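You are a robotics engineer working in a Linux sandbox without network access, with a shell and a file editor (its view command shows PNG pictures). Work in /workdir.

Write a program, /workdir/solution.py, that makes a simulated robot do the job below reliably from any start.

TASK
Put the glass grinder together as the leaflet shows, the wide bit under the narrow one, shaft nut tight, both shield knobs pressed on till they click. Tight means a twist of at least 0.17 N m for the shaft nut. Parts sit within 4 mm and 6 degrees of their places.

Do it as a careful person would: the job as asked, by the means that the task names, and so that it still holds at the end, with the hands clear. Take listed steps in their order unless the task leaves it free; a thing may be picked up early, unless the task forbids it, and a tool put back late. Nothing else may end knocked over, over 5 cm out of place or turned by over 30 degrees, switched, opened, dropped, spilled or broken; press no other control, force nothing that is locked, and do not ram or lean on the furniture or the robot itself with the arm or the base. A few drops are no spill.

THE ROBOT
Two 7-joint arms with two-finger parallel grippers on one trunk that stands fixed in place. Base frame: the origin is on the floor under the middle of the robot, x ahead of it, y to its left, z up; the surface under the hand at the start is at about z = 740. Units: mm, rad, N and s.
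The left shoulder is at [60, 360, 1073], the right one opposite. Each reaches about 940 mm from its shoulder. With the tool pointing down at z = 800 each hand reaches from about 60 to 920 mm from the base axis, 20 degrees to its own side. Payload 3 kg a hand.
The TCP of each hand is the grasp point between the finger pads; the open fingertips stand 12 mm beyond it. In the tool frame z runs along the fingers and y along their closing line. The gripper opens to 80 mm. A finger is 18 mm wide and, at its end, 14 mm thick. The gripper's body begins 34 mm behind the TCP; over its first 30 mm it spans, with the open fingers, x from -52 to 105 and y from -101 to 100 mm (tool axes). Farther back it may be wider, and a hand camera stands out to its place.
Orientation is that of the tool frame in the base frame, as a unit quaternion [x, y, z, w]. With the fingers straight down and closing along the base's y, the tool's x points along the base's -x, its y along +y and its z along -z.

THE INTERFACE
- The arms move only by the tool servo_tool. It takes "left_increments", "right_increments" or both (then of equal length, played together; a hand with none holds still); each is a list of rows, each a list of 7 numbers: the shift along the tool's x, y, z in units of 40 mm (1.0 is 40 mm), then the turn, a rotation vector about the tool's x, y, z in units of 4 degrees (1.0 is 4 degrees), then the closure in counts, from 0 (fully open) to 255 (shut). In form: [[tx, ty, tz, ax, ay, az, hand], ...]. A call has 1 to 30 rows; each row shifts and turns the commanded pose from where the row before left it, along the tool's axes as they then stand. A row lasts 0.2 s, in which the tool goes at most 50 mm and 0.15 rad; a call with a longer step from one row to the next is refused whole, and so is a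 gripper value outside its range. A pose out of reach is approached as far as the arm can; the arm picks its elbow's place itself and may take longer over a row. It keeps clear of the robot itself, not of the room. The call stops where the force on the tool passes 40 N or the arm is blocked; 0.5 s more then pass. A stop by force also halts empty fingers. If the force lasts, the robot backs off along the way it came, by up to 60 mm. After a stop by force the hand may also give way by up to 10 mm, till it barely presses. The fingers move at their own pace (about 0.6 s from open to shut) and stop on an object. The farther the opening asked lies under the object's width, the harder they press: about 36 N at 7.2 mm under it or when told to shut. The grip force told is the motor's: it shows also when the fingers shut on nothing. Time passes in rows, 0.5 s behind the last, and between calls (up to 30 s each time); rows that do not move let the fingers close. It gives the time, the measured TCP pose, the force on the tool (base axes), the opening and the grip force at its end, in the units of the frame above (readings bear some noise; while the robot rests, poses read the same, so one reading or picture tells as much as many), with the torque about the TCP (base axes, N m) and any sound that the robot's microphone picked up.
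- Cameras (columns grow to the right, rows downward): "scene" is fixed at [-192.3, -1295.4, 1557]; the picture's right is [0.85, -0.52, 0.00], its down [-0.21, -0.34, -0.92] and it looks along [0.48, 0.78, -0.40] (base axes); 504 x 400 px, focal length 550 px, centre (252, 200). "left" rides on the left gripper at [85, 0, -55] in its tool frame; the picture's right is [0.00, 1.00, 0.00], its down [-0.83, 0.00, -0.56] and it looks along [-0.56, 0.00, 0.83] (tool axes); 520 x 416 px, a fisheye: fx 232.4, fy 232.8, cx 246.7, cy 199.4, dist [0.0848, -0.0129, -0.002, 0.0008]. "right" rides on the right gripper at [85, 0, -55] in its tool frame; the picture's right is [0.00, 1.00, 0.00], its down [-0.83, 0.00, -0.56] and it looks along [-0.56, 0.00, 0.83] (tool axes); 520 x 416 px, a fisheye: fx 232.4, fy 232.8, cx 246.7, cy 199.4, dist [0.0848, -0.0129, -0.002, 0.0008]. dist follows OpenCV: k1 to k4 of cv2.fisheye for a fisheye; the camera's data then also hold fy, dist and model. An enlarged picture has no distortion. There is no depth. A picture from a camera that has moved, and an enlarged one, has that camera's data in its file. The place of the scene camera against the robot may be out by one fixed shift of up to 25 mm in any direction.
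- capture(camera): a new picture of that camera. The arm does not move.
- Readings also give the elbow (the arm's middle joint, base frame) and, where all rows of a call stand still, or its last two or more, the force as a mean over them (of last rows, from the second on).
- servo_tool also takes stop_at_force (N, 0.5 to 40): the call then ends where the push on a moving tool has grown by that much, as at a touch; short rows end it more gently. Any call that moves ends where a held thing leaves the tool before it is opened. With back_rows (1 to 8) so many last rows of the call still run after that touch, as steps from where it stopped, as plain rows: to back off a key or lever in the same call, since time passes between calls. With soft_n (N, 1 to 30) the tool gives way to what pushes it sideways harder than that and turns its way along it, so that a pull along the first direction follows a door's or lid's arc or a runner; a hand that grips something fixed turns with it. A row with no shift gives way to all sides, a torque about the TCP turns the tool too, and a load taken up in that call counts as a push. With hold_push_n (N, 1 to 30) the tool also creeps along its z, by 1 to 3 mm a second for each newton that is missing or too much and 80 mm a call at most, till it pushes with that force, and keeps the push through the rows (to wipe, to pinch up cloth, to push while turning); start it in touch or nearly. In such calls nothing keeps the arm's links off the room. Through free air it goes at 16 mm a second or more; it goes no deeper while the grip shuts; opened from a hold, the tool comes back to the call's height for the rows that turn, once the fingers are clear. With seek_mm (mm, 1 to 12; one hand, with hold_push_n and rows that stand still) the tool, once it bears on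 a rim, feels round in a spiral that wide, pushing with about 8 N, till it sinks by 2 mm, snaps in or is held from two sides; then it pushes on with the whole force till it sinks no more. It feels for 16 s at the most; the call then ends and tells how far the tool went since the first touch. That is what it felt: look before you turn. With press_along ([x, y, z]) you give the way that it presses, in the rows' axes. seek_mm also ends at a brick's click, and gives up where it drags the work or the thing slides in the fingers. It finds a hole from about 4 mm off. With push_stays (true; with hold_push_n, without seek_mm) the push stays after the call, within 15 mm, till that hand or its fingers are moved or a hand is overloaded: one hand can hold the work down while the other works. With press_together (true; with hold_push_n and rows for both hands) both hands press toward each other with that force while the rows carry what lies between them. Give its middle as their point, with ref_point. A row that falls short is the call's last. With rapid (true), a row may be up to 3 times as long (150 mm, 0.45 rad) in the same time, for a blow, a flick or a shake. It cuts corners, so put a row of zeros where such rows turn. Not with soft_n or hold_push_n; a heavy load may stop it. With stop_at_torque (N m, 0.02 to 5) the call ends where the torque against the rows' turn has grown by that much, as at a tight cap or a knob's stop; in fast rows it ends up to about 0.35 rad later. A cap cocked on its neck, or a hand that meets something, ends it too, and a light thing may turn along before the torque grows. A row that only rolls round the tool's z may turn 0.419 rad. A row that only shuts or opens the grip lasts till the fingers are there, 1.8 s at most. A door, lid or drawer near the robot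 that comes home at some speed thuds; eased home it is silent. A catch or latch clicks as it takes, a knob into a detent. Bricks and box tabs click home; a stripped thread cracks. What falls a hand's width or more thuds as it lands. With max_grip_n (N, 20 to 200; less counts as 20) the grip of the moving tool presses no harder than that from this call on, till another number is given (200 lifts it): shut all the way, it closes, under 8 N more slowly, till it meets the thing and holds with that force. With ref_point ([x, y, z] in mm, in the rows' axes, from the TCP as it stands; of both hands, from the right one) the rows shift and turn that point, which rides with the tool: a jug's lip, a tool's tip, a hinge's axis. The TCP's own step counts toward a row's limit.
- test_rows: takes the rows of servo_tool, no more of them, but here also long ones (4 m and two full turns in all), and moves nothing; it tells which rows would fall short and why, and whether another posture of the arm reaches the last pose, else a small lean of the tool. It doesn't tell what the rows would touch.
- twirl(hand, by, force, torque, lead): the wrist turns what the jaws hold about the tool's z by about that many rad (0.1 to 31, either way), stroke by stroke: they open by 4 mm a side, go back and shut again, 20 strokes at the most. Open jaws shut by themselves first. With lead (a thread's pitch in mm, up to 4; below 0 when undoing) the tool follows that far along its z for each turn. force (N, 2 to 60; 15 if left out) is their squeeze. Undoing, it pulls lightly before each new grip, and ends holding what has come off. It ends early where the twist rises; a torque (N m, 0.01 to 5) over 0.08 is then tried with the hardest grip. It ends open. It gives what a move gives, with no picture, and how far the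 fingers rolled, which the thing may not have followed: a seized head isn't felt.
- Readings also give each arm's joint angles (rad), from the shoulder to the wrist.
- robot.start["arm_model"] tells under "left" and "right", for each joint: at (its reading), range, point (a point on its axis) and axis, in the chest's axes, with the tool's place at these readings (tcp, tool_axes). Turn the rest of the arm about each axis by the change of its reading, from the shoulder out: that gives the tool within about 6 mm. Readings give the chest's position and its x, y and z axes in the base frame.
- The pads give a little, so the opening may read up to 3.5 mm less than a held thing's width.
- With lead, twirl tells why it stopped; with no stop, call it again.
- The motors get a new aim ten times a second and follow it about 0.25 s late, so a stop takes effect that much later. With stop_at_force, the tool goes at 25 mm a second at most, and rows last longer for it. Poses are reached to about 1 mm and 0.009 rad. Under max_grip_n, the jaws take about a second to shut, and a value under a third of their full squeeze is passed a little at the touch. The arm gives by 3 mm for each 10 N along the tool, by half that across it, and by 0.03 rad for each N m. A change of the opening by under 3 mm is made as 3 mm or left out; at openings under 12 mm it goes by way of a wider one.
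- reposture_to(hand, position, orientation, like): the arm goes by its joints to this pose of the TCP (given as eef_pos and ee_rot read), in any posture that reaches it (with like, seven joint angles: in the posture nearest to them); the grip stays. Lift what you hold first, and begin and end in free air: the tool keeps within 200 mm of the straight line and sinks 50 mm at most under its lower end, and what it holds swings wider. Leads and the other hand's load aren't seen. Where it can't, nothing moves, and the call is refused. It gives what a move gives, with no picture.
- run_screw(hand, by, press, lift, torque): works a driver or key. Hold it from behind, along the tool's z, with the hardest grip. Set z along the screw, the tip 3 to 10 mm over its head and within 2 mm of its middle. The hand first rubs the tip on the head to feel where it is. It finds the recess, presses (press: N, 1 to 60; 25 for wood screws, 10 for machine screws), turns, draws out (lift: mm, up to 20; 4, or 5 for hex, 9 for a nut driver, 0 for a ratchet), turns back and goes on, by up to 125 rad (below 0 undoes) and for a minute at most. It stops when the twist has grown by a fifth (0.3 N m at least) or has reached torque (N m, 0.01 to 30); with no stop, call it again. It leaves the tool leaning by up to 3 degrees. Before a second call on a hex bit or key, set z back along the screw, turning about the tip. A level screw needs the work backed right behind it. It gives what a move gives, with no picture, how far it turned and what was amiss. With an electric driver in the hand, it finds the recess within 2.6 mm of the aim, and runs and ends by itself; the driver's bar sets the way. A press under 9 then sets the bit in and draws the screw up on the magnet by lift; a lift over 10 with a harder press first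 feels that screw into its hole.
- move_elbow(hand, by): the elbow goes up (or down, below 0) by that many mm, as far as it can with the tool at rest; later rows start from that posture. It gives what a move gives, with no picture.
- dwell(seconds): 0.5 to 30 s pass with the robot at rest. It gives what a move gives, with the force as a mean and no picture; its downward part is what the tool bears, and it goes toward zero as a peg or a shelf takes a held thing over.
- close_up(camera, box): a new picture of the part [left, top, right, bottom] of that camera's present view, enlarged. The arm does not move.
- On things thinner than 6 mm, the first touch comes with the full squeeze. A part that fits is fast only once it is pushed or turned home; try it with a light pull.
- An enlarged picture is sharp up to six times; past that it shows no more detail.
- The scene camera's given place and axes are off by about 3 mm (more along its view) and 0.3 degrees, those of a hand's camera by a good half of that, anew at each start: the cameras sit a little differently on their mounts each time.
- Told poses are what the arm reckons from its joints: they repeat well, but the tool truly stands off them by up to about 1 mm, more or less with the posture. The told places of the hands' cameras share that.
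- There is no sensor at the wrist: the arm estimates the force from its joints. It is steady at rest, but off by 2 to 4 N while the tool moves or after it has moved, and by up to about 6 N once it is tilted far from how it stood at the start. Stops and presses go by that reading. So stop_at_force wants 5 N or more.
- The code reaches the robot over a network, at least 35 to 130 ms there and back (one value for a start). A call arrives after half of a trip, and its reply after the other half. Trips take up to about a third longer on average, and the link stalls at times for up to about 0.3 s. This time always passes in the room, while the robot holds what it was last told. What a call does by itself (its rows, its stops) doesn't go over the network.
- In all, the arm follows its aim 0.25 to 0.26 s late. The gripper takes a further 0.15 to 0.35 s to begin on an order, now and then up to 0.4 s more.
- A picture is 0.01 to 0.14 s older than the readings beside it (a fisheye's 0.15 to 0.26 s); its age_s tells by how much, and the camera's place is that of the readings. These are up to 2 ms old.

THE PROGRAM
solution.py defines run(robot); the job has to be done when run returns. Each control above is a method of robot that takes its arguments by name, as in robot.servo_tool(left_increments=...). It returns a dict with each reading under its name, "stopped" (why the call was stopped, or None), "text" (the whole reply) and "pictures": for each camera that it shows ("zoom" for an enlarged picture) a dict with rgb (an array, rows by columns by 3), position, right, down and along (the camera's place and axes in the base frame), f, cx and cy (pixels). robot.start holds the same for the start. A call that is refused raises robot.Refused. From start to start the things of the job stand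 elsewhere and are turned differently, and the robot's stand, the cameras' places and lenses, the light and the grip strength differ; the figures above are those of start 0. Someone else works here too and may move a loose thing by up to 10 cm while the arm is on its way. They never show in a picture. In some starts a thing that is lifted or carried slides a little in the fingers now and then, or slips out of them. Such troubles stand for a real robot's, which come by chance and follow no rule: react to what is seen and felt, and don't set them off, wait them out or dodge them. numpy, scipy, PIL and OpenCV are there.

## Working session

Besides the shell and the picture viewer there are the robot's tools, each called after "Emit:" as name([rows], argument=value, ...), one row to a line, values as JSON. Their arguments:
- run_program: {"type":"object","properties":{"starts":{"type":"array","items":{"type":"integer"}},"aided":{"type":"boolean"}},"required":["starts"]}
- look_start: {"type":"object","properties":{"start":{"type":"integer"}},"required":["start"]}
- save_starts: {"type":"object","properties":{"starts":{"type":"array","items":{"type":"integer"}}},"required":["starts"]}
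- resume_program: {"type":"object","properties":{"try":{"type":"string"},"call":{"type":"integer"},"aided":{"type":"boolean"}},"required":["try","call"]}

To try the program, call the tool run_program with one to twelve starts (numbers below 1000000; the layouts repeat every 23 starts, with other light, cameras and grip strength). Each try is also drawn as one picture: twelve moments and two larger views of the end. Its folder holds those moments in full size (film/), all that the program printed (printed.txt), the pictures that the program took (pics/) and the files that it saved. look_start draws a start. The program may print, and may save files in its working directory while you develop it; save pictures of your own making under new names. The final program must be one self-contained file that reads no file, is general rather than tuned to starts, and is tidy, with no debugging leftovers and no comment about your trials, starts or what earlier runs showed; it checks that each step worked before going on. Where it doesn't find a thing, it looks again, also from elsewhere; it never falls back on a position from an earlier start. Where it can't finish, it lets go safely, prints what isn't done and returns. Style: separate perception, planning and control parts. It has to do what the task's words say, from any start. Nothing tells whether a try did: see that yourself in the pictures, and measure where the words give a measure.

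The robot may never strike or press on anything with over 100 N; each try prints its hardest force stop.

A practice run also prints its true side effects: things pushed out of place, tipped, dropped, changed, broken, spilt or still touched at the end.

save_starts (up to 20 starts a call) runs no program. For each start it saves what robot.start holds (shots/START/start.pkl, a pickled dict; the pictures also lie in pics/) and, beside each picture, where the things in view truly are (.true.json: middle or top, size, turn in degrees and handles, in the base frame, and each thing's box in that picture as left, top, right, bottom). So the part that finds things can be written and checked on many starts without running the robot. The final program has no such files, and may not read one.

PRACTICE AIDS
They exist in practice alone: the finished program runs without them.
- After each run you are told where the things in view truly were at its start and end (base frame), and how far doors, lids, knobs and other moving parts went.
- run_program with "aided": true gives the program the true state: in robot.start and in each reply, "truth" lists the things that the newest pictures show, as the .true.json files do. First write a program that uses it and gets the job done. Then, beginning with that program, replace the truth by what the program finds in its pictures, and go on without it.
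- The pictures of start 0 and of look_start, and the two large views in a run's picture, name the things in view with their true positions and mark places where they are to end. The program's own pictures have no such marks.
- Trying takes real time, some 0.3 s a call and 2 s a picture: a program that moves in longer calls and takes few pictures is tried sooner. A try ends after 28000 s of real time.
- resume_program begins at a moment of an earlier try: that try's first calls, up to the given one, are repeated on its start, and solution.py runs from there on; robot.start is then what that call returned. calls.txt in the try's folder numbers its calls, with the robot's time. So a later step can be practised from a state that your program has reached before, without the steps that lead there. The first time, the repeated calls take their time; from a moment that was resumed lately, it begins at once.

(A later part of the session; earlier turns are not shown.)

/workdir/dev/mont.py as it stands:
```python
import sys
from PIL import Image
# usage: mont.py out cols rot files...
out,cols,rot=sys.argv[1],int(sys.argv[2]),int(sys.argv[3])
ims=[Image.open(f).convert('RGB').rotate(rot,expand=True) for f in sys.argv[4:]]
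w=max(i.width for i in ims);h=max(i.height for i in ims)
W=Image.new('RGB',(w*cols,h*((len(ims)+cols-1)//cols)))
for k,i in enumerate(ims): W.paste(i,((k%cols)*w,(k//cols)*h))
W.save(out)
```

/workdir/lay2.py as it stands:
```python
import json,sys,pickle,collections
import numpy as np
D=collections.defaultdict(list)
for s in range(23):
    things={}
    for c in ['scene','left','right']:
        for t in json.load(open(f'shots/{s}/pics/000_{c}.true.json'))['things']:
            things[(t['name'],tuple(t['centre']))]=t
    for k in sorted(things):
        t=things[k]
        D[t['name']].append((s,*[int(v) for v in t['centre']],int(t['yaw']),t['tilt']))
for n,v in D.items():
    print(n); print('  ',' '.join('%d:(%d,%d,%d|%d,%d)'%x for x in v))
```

View /tmp/l1.png

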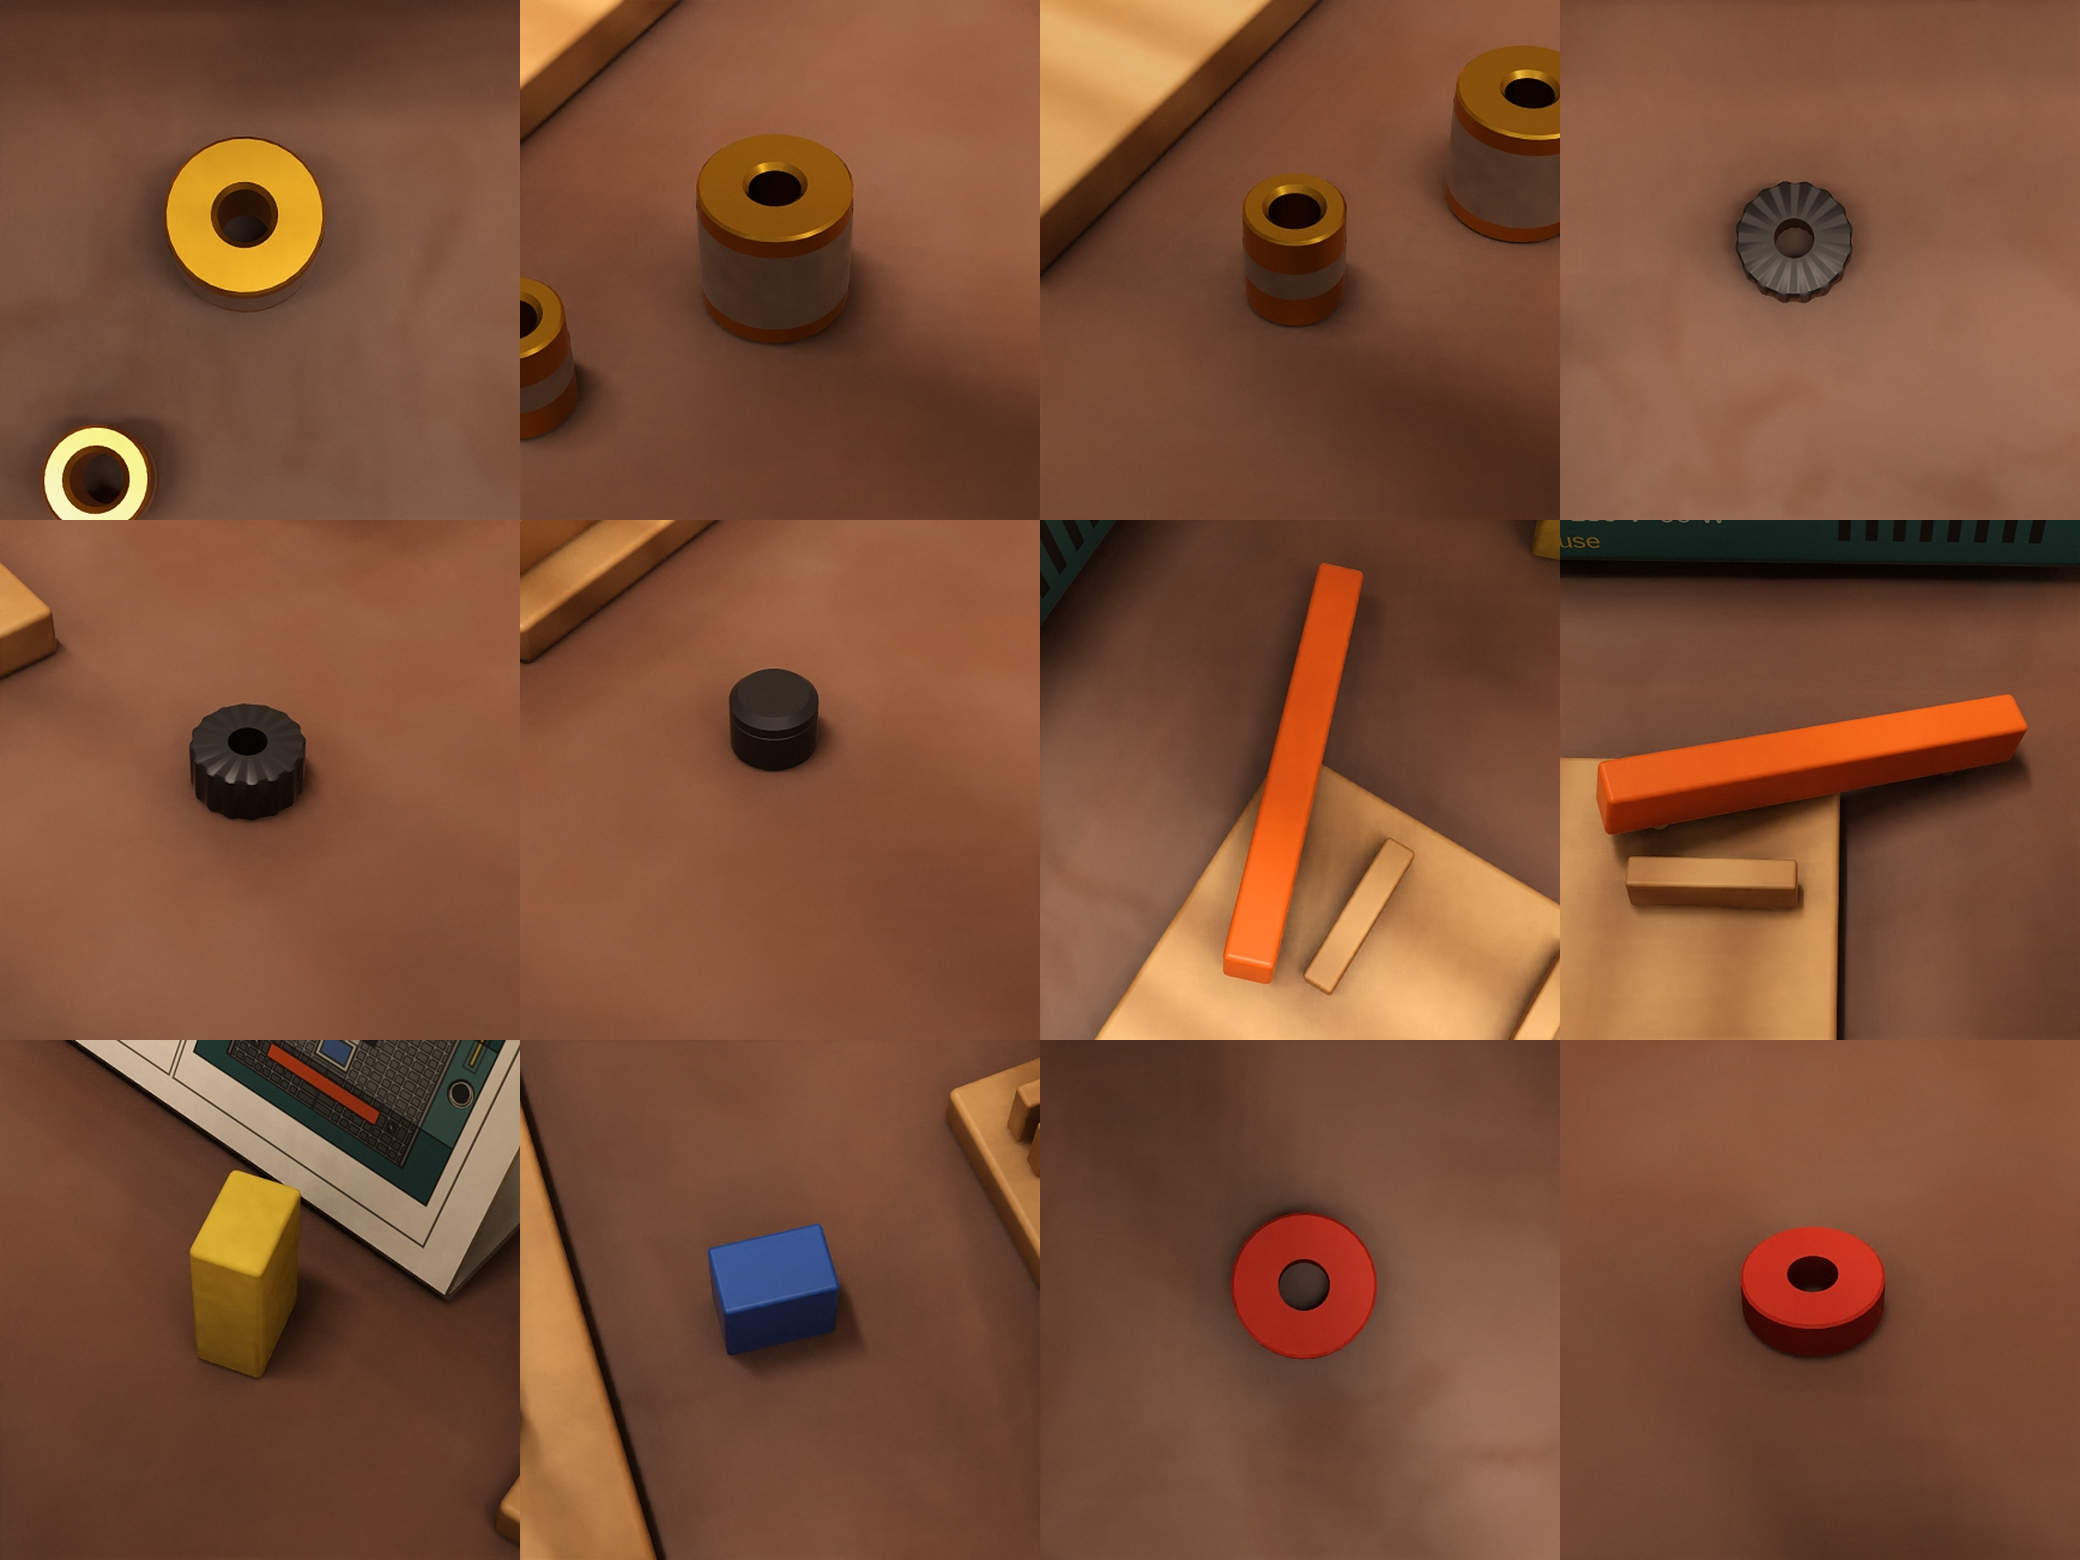

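View /tmp/l2.png

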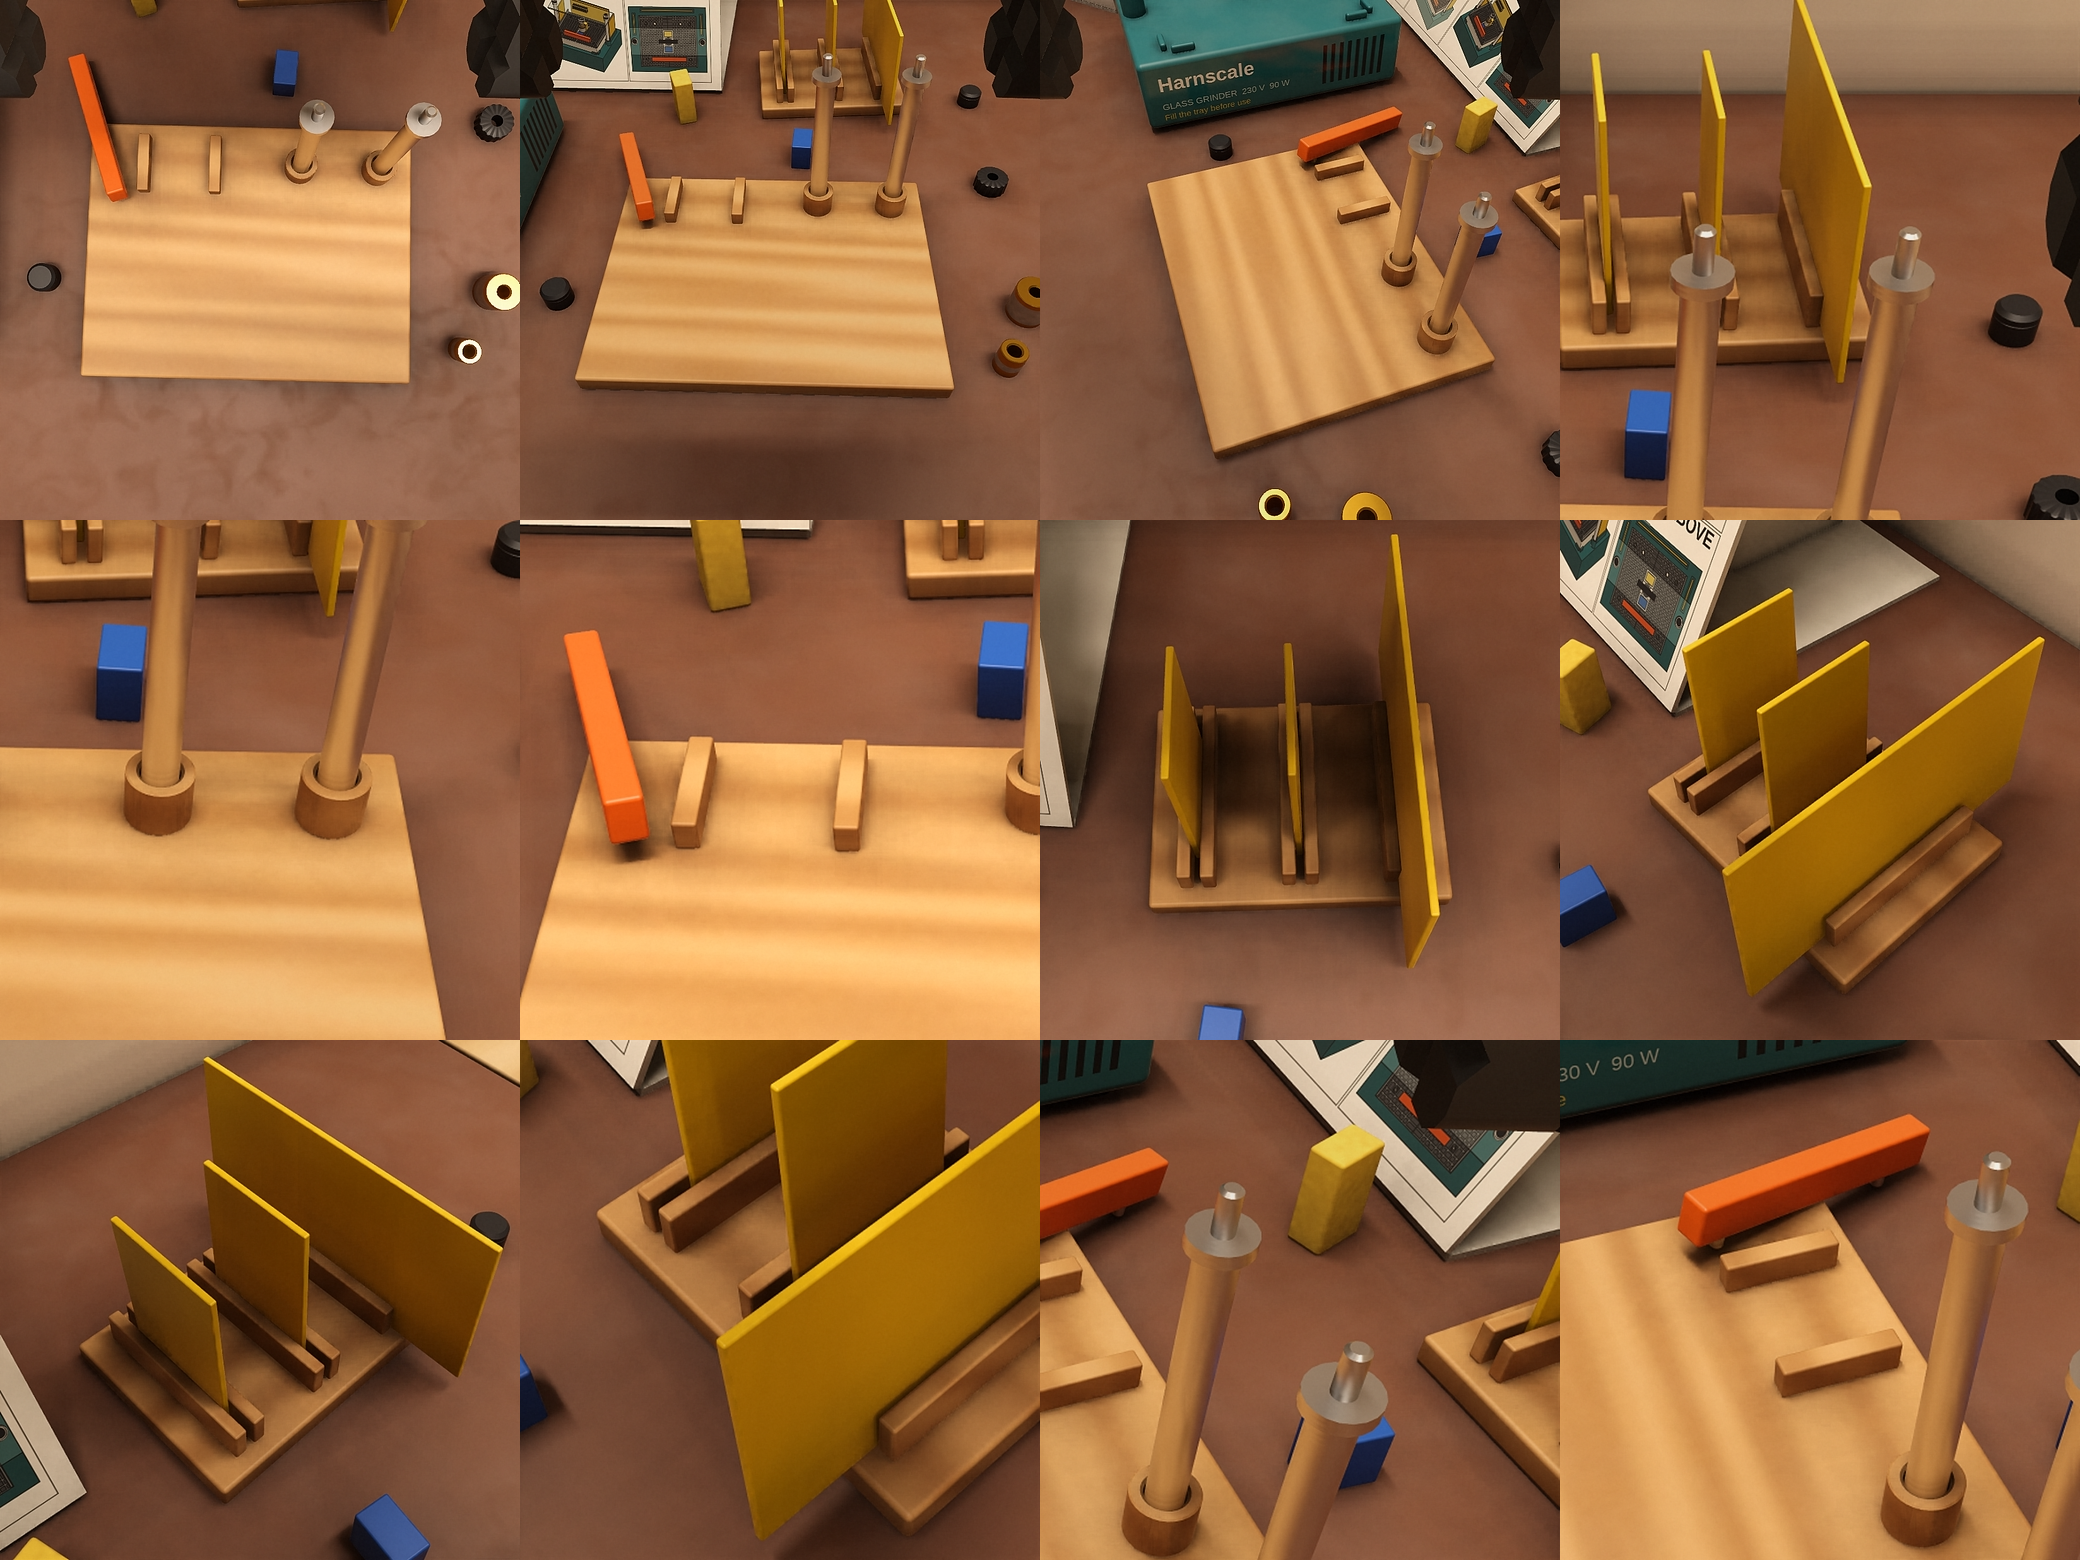

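View /tmp/l3.png

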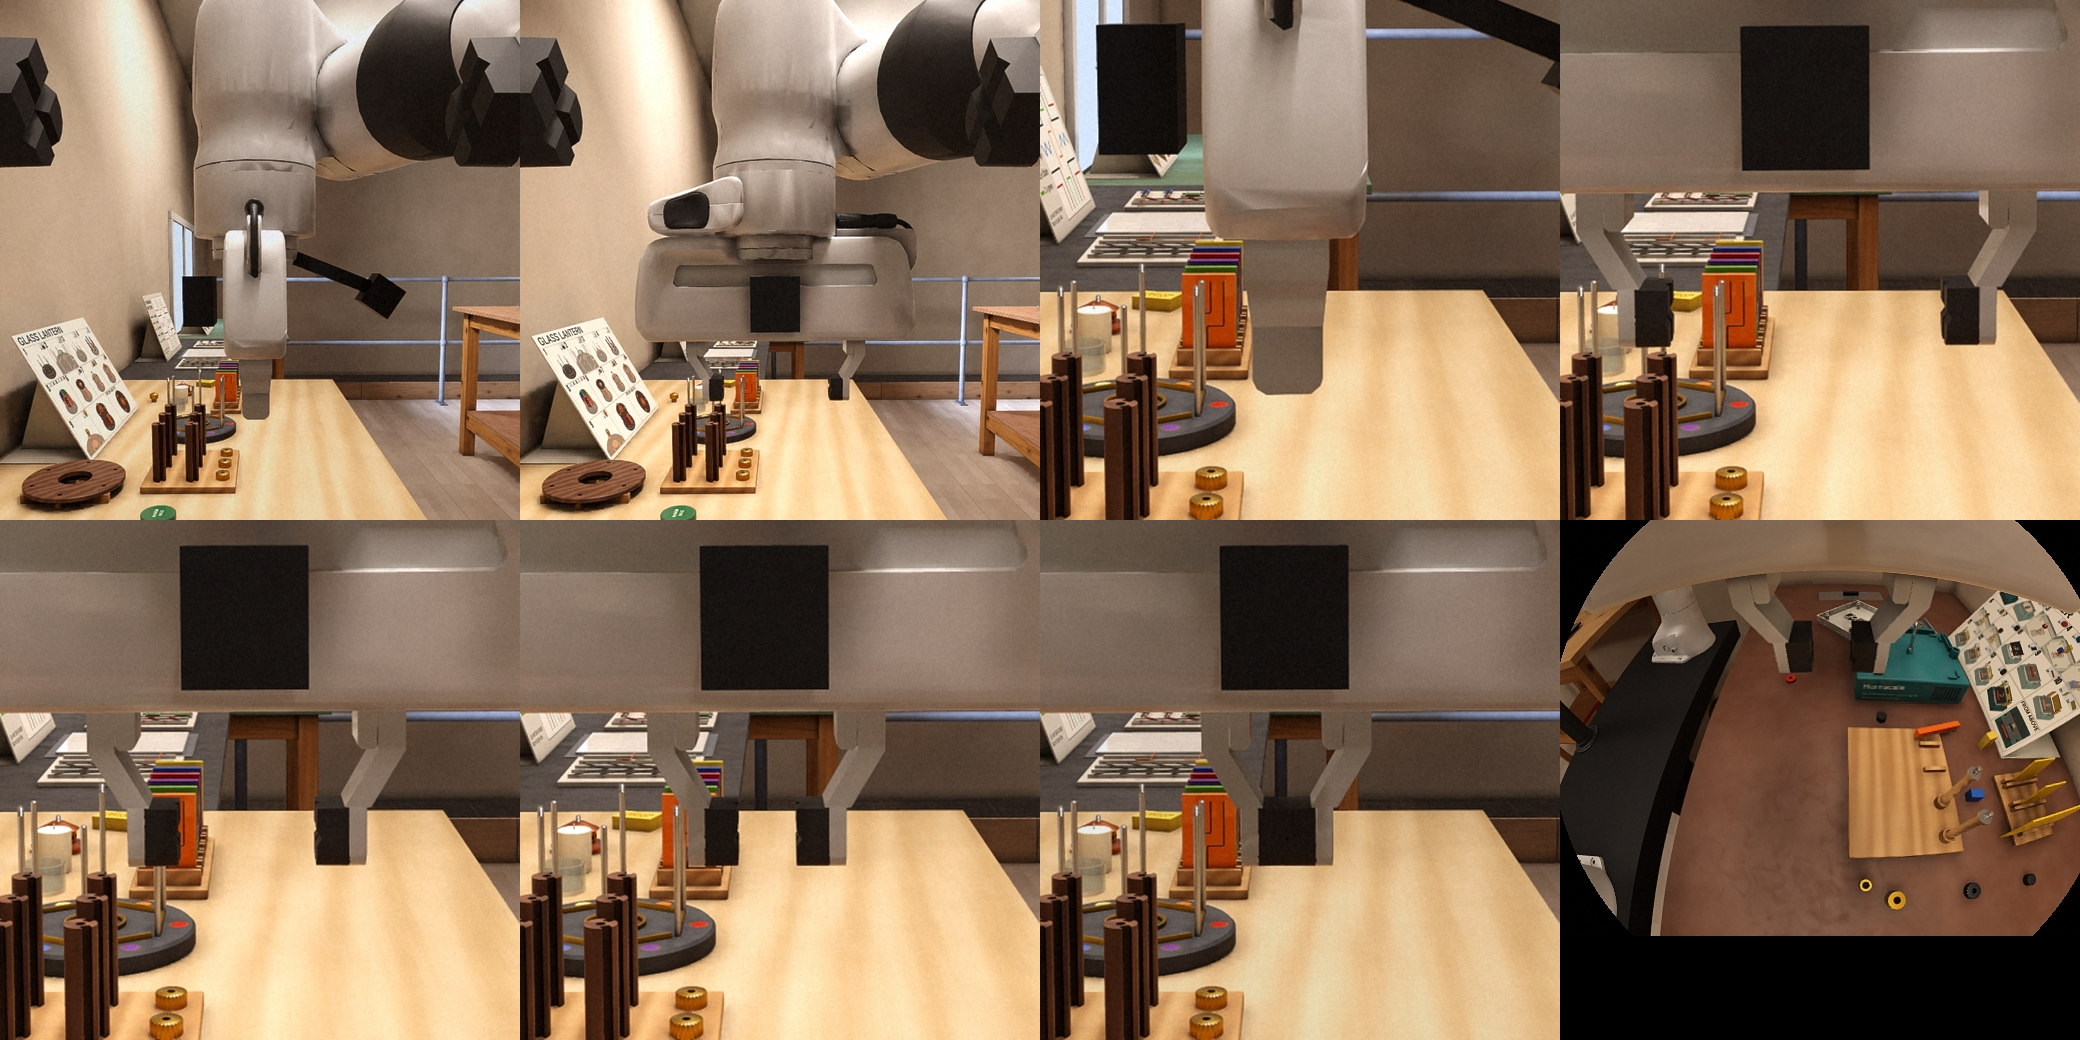

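```bash
cd /workdir
cat > dev/tri.py <<'E'
import pickle,numpy as np
from scipy.spatial.transform import Rotation as Rot
def L(run,n): return pickle.load(open(f'/workdir/runs/{run}/{n}.pkl','rb'))[0]
def ray(p,u,v):
    h,w=p['rgb'].shape[:2]
    u=w-(u%520);v=h-(v%520)
    d=p['along']+p['right']*(u-p['cx'])/p['f']+p['down']*(v-p['cy'])/p['f']
    return p['position'],d/np.linalg.norm(d)
def tri(run,obs,org=(0,0,0),yaw=0):
    A=np.zeros((3,3));b=np.zeros(3)
    for n,u,v in obs:
        o,d=ray(L(run,n),u,v);M=np.eye(3)-np.outer(d,d);A+=M;b+=M@o
    P=np.linalg.solve(A,b)
    return np.round(Rot.from_euler('z',-yaw,degrees=True).apply(P-org),1)
def onz(run,n,pts,z,org=(0,0,0),yaw=0):
    out=[]
    for u,v in pts:
        o,d=ray(L(run,n),u,v);P=o+d*(z+org[2]-o[2])/d[2]
        out.append(np.round(Rot.from_euler('z',-yaw,degrees=True).apply(P-org),1)[:2].tolist())
    return out
E
cd dev; python3 - <<'E'
from tri import *
r='005_start0';o=np.array([665,190,740.]);y=-1
print('shaft top',tri(r,[('H1',785,155),('H2',1301,149),('H3',254,691),('H4',781,686),('H5',1295,709)],o,y))
print('collar',tri(r,[('H1',783,238),('H3',254,752),('H5',1295,770)],o,y))
print('socket',tri(r,[('H1',785,102),('H2',1154,153),('H3',66,744),('H4',932,688),('H5',1486,767)],o,y),tri(r,[('H1',781,411),('H2',1479,305),('H3',442,750),('H4',595,836),('H5',1103,762)],o,y))
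print('corner',tri(r,[('H1',909,118),('H2',1223,98),('H3',79,645),('H5',1511,939)],o,y))
print('lug',tri(r,[('H0',373,96),('H1',879,137),('H3',112,668),('H5',1467,888)],o,y),onz(r,'H0',[(356,96),(390,97),(396,104),(396,138),(392,120),(400,120)],74,o,y))
print('slot',tri(r,[('H1',610,412),('H2',1403,447),('H3',446,895),('H4',562,738),('H5',1135,653)],o,y))
print(onz(r,'H0',[(118,424),(228,424),(118,440),(228,440),(170,428),(170,434),(106,102),(122,102),(98,391),(114,391),(106,250),(112,250)],82,o,y))
o=np.array([564,450,740.]);y=41
print('tray corner',tri(r,[('T0',86,45),('T1',637,105)],o,y),'peg',tri(r,[('T0',381,403),('T1',917,380)],o,y),'hub',tri(r,[('T0',258,247),('T1',776,250),('T2_0',1278,231)],o,y))
print('pocket',tri(r,[('T0',186,215),('T1',708,226)],o,y))
print(onz(r,'T2_0',[(1198,88),(1359,88),(1208,98),(1346,98),(1194,182),(1363,182),(1188,288),(1368,288),(1184,403),(1373,403),(1203,390),(1353,390)],13,o,y))
print(onz(r,'T2_0',[(1216,232),(1236,232),(1320,232),(1340,232)],16,o,y))
print(onz(r,'T2_1',[(1799,168),(1810,162),(1837,162),(1856,175)],24,o,y),onz(r,'T2_1',[(1900,285),(1900,302)],30,o,y))
o=np.array([765,392,740.]);y=8
print('grid',onz(r,'G0',[(41,902),(156,901),(156,857),(346,855),(461,897),(109,719),(108,793),(387,717),(391,791),(99,719),(119,719),(50,673)],5,o,y),onz(r,'G0',[(41,651),(41,659),(457,649)],17,o,y))
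o=np.array([563,656,740.]);y=3
print('shield',onz(r,'S0',[(180,1065),(328,1065),(254,1088),(246,1088),(262,1088),(254,1487)],4,o,y),onz(r,'S0',[(243,1228),(265,1228),(243,1345)],20,o,y))
r='006_start0';o=np.array([0,0,740.]);y=0
print('board',onz(r,'B0',[(82,375),(409,382),(410,131)],14,o),onz(r,'B1',[(576,380),(954,385),(916,183),(630,179)],14,o))
print('posttop',tri(r,[('B1_0',1705,231),('B2_0',1233,1188)],o),tri(r,[('B1_0',1909,232),('B2_0',1358,1349)],o),'flange',tri(r,[('B1_0',1703,270),('B2_0',1223,1232)],o))
print('cup',tri(r,[('B1_1',160,773),('B2_0',1164,1495)],o),onz(r,'B1_1',[(124,773),(135,773),(185,773),(196,773)],30,o))
print('rib',tri(r,[('B1_2',671,823),('B2_2',1720,1256)],o),onz(r,'B1_2',[(671,823),(699,823),(688,737),(715,737),(834,827),(860,827)],24,o))
print('rack',tri(r,[('K0',1150,902),('K1',1649,790),('K2',226,1490)],o),onz(r,'K0',[(1150,902),(1451,897),(1431,704),(1157,710)],12,o))
print('rails',tri(r,[('K0',1176,877),('K2',238,1440)],o),onz(r,'K0',[(1176,877),(1190,877),(1201,877),(1216,877),(1281,874),(1295,874),(1305,874),(1319,874),(1204,706)],26,o))
print('leaflet',onz(r,'K1',[(1676,712),(1940,576)],0,o))
print('nut',tri(r,[('nut0',1795,238),('nut1',247,741)],o),onz(r,'nut1',[(190,748),(306,748),(228,741),(267,741)],12,o))
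print('knob',onz(r,'kn1',[(729,705),(819,705),(741,691),(806,691)],12,o))
print('wb',onz(r,'wb0',[(166,215),(324,215),(211,215),(278,215),(218,215),(271,215)],25,o))
print('nb',onz(r,'nb1',[(1242,209),(1347,209),(1262,206),(1327,206),(1268,209),(1321,209)],20,o))
print('seal',onz(r,'se0',[(1232,1286),(1377,1286),(1278,1285),(1330,1285)],7.5,o))
E
```

```text
shaft top [  0.3  -4.1 155. ]
collar [ 0.2 -4.4 91.8]
socket [104.6  -3.4  99.4] [-103.8   -4.7   99.5]
corner [117.6 -90.2  74.8]
lug [ 92.7 -66.4  82.2] [[97.3, -57.0], [97.1, -77.4], [93.0, -81.0], [72.5, -81.2], [83.3, -78.7], [83.4, -83.5]]
slot [-100.9   74.9   88.5]
[[-97.4, 78.4], [-96.3, 15.3], [-106.5, 78.1], [-105.4, 15.2], [-99.2, 48.5], [-102.6, 48.4], [88.5, 90.1], [88.7, 80.8], [-78.9, 90.3], [-78.7, 81.1], [2.2, 87.8], [2.3, 84.4]]
tray corner [92.5 76.1 27.5] peg [-63.4 -51.8  27.7] hub [ 3.3  0.6 19.9]
pocket [19.5 34.1 14.5]
[[18.8, -39.5], [-12.0, -39.5], [16.8, -37.0], [-9.5, -36.9], [18.7, -16.9], [-12.1, -16.9], [18.8, 6.0], [-12.4, 6.1], [18.4, 28.4], [-12.5, 28.5], [15.4, 26.0], [-9.3, 26.1]]
[[14.1, -3.7], [10.6, -3.7], [-4.1, -3.6], [-7.6, -3.6]]
[[77.4, 46.5], [75.7, 45.3], [70.7, 45.3], [66.8, 47.8]] [[53.8, 70.4], [53.3, 73.3]]
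grid [[-40.4, 76.8], [-40.6, 35.7], [-24.8, 35.8], [-24.9, -32.9], [-40.6, -73.6], [27.3, 53.5], [-0.9, 53.4], [26.8, -50.3], [-1.5, -50.4], [27.4, 57.2], [27.3, 49.7], [45.6, 76.0]] [[48.7, 75.8], [45.6, 75.7], [47.6, -73.5]]
shield [[123.7, 42.1], [123.4, -37.3], [111.2, 2.4], [111.2, 6.7], [111.2, -1.9], [-102.0, 3.3]] [[33.9, 8.2], [33.8, -2.9], [-24.9, 8.4]]
board [[529.7, 23.2], [525.3, -203.4], [703.2, -207.5]] [[527.7, 23.7], [525.5, -203.9], [701.0, -207.4], [705.2, 21.5]]
posttop [ 674.3 -127.3  142.8] [ 672.8 -182.   142.9] flange [ 674.  -127.6  130.8]
cup [ 674.  -127.6   32.3] [[676.7, -116.4], [676.7, -119.9], [676.7, -135.6], [676.8, -139.0]]
rib [656.1 -14.6  27.7] [[660.2, -13.3], [660.2, -21.9], [699.2, -13.6], [699.2, -22.4], [658.6, -63.7], [658.7, -71.7]]
rack [802.1 -84.   14.9] [[804.2, -82.7], [810.1, -214.3], [907.5, -209.9], [900.5, -76.2]]
rails [809.4 -96.3  31.8] [[811.4, -95.3], [811.6, -101.3], [811.7, -105.9], [811.9, -112.3], [814.0, -139.8], [814.2, -145.8], [814.3, -150.0], [814.4, -156.0], [895.2, -101.0]]
leaflet [[844.0, -37.1], [1035.7, -43.3]]
nut [ 710.4 -271.4   13.3] [[699.3, -263.7], [718.9, -279.8], [707.1, -267.3], [713.7, -272.7]]
knob [[821.9, -270.0], [835.0, -285.4], [827.2, -269.0], [836.7, -280.3]]
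wb [[589.2, -254.2], [589.3, -279.1], [589.3, -261.3], [589.3, -271.9], [589.3, -262.4], [589.3, -270.8]]
nb [[540.6, -236.5], [549.1, -251.2], [542.8, -238.9], [548.1, -248.1], [542.7, -240.1], [547.0, -247.6]]
seal [[391.1, 177.6], [411.6, 165.9], [397.7, 174.0], [405.0, 169.8]]
```

```bash
cd /workdir/dev; python3 - <<'E'
import pickle,numpy as np
from scipy.spatial.transform import Rotation as Rot
np.set_printoptions(precision=2,suppress=True,linewidth=160)
Rn=np.array([[0,1,0],[-.8253,0,-.5647],[-.5647,0,.8253]]).T
for s in range(0,10):
    st=pickle.load(open(f'../shots/{s}/start.pkl','rb'))
    for h in('left','right'):
        p=st['pictures'][h];am=st['arm_model'][h]
        R=Rot.from_quat(st[h+'_ee_rot']).as_matrix();t=np.array(st[h+'_eef_pos'])
        C=np.stack([p['right'],p['down'],p['along']],1)
        print(s,h,R.T@(p['position']-t),np.degrees(Rot.from_matrix(Rn.T@R.T@C).as_rotvec()),p['f'],p['cx'],p['cy'],p['dist'], np.array(am['tcp'])+st['chest position']-t)
E
```

```text
0 left [ 85.39   0.13 -55.67] [ 0.11  0.06 -0.08] 232.4 246.7 199.4 [ 0.08 -0.01 -0.    0.  ] [ 0.1 -0.2  0.1]
0 right [ 84.4   0.9 -55.3] [ 0.07  0.09 -0.05] 232.4 246.7 199.4 [ 0.08 -0.01 -0.    0.  ] [ 0.  -0.3  0. ]
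1 left [ 85.3  -0.2 -55.3] [ 0.21  0.02 -0.09] 232.4 246.7 199.4 [ 0.08 -0.01 -0.    0.  ] [ 0.3 -0.1 -0. ]
1 right [ 85.    0.6 -55.4] [ 0.22  0.03 -0.15] 232.4 246.7 199.4 [ 0.08 -0.01 -0.    0.  ] [ 0.1 -0.2  0.1]
2 left [ 84.7  -0.3 -55.8] [ 0.15  0.11 -0.02] 232.4 246.7 199.4 [ 0.08 -0.01 -0.    0.  ] [ 0.1 -0.1 -0.1]
2 right [ 85.9   -0.93 -55.3 ] [0.11 0.07 0.03] 232.4 246.7 199.4 [ 0.08 -0.01 -0.    0.  ] [-0.1 -0.2 -0.1]
3 left [ 84.92   0.26 -55.26] [ 0.04  0.02 -0.02] 232.4 246.7 199.4 [ 0.08 -0.01 -0.    0.  ] [-0.1 -0.2 -0.3]
3 right [ 84.21  -0.93 -55.53] [ 0.05 -0.01 -0.03] 232.4 246.7 199.4 [ 0.08 -0.01 -0.    0.  ] [ 0.  -0.2  0.2]
4 left [ 85.1    0.27 -55.4 ] [ 0.2  -0.11  0.02] 232.4 246.7 199.4 [ 0.08 -0.01 -0.    0.  ] [-0.1 -0.3  0. ]
4 right [ 84.2   0.3 -55.2] [ 0.22 -0.05 -0.07] 232.4 246.7 199.4 [ 0.08 -0.01 -0.    0.  ] [-0.1 -0.3  0. ]
5 left [ 85.1   0.1 -55.4] [ 0.19  0.01 -0.05] 232.4 246.7 199.4 [ 0.08 -0.01 -0.    0.  ] [ 0.2 -0.1  0. ]
5 right [ 84.3   0.6 -55.3] [ 0.21  0.01 -0.02] 232.4 246.7 199.4 [ 0.08 -0.01 -0.    0.  ] [ 0.  -0.1  0. ]
6 left [ 84.8    0.37 -55.7 ] [ 0.22 -0.02  0.05] 232.4 246.7 199.4 [ 0.08 -0.01 -0.    0.  ] [ 0.  -0.2 -0.3]
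6 right [ 84.19  -1.13 -55.57] [ 0.32 -0.01  0.03] 232.4 246.7 199.4 [ 0.08 -0.01 -0.    0.  ] [-0.2 -0.2 -0.1]
7 left [ 84.7   -0.03 -55.5 ] [ 0.19 -0.1   0.07] 232.4 246.7 199.4 [ 0.08 -0.01 -0.    0.  ] [ 0.2 -0.2 -0. ]
7 right [ 85.8   -0.66 -55.1 ] [ 0.18 -0.11  0.08] 232.4 246.7 199.4 [ 0.08 -0.01 -0.    0.  ] [-0.1  0.1  0.1]
8 left [ 85.1    0.37 -55.6 ] [0.12 0.02 0.07] 232.4 246.7 199.4 [ 0.08 -0.01 -0.    0.  ] [ 0.  -0.  -0.1]
8 right [ 84.7   -1.03 -55.3 ] [ 0.12 -0.01  0.04] 232.4 246.7 199.4 [ 0.08 -0.01 -0.    0.  ] [-0.3 -0.2 -0.2]
9 left [ 85.1  -0.5 -55.3] [ 0.21 -0.01  0.03] 232.4 246.7 199.4 [ 0.08 -0.01 -0.    0.  ] [ 0.1  0.3 -0.3]
9 right [ 86.3   0.6 -55.1] [ 0.19 -0.04  0.04] 232.4 246.7 199.4 [ 0.08 -0.01 -0.    0.  ] [ 0.   0.5 -0.2]
```

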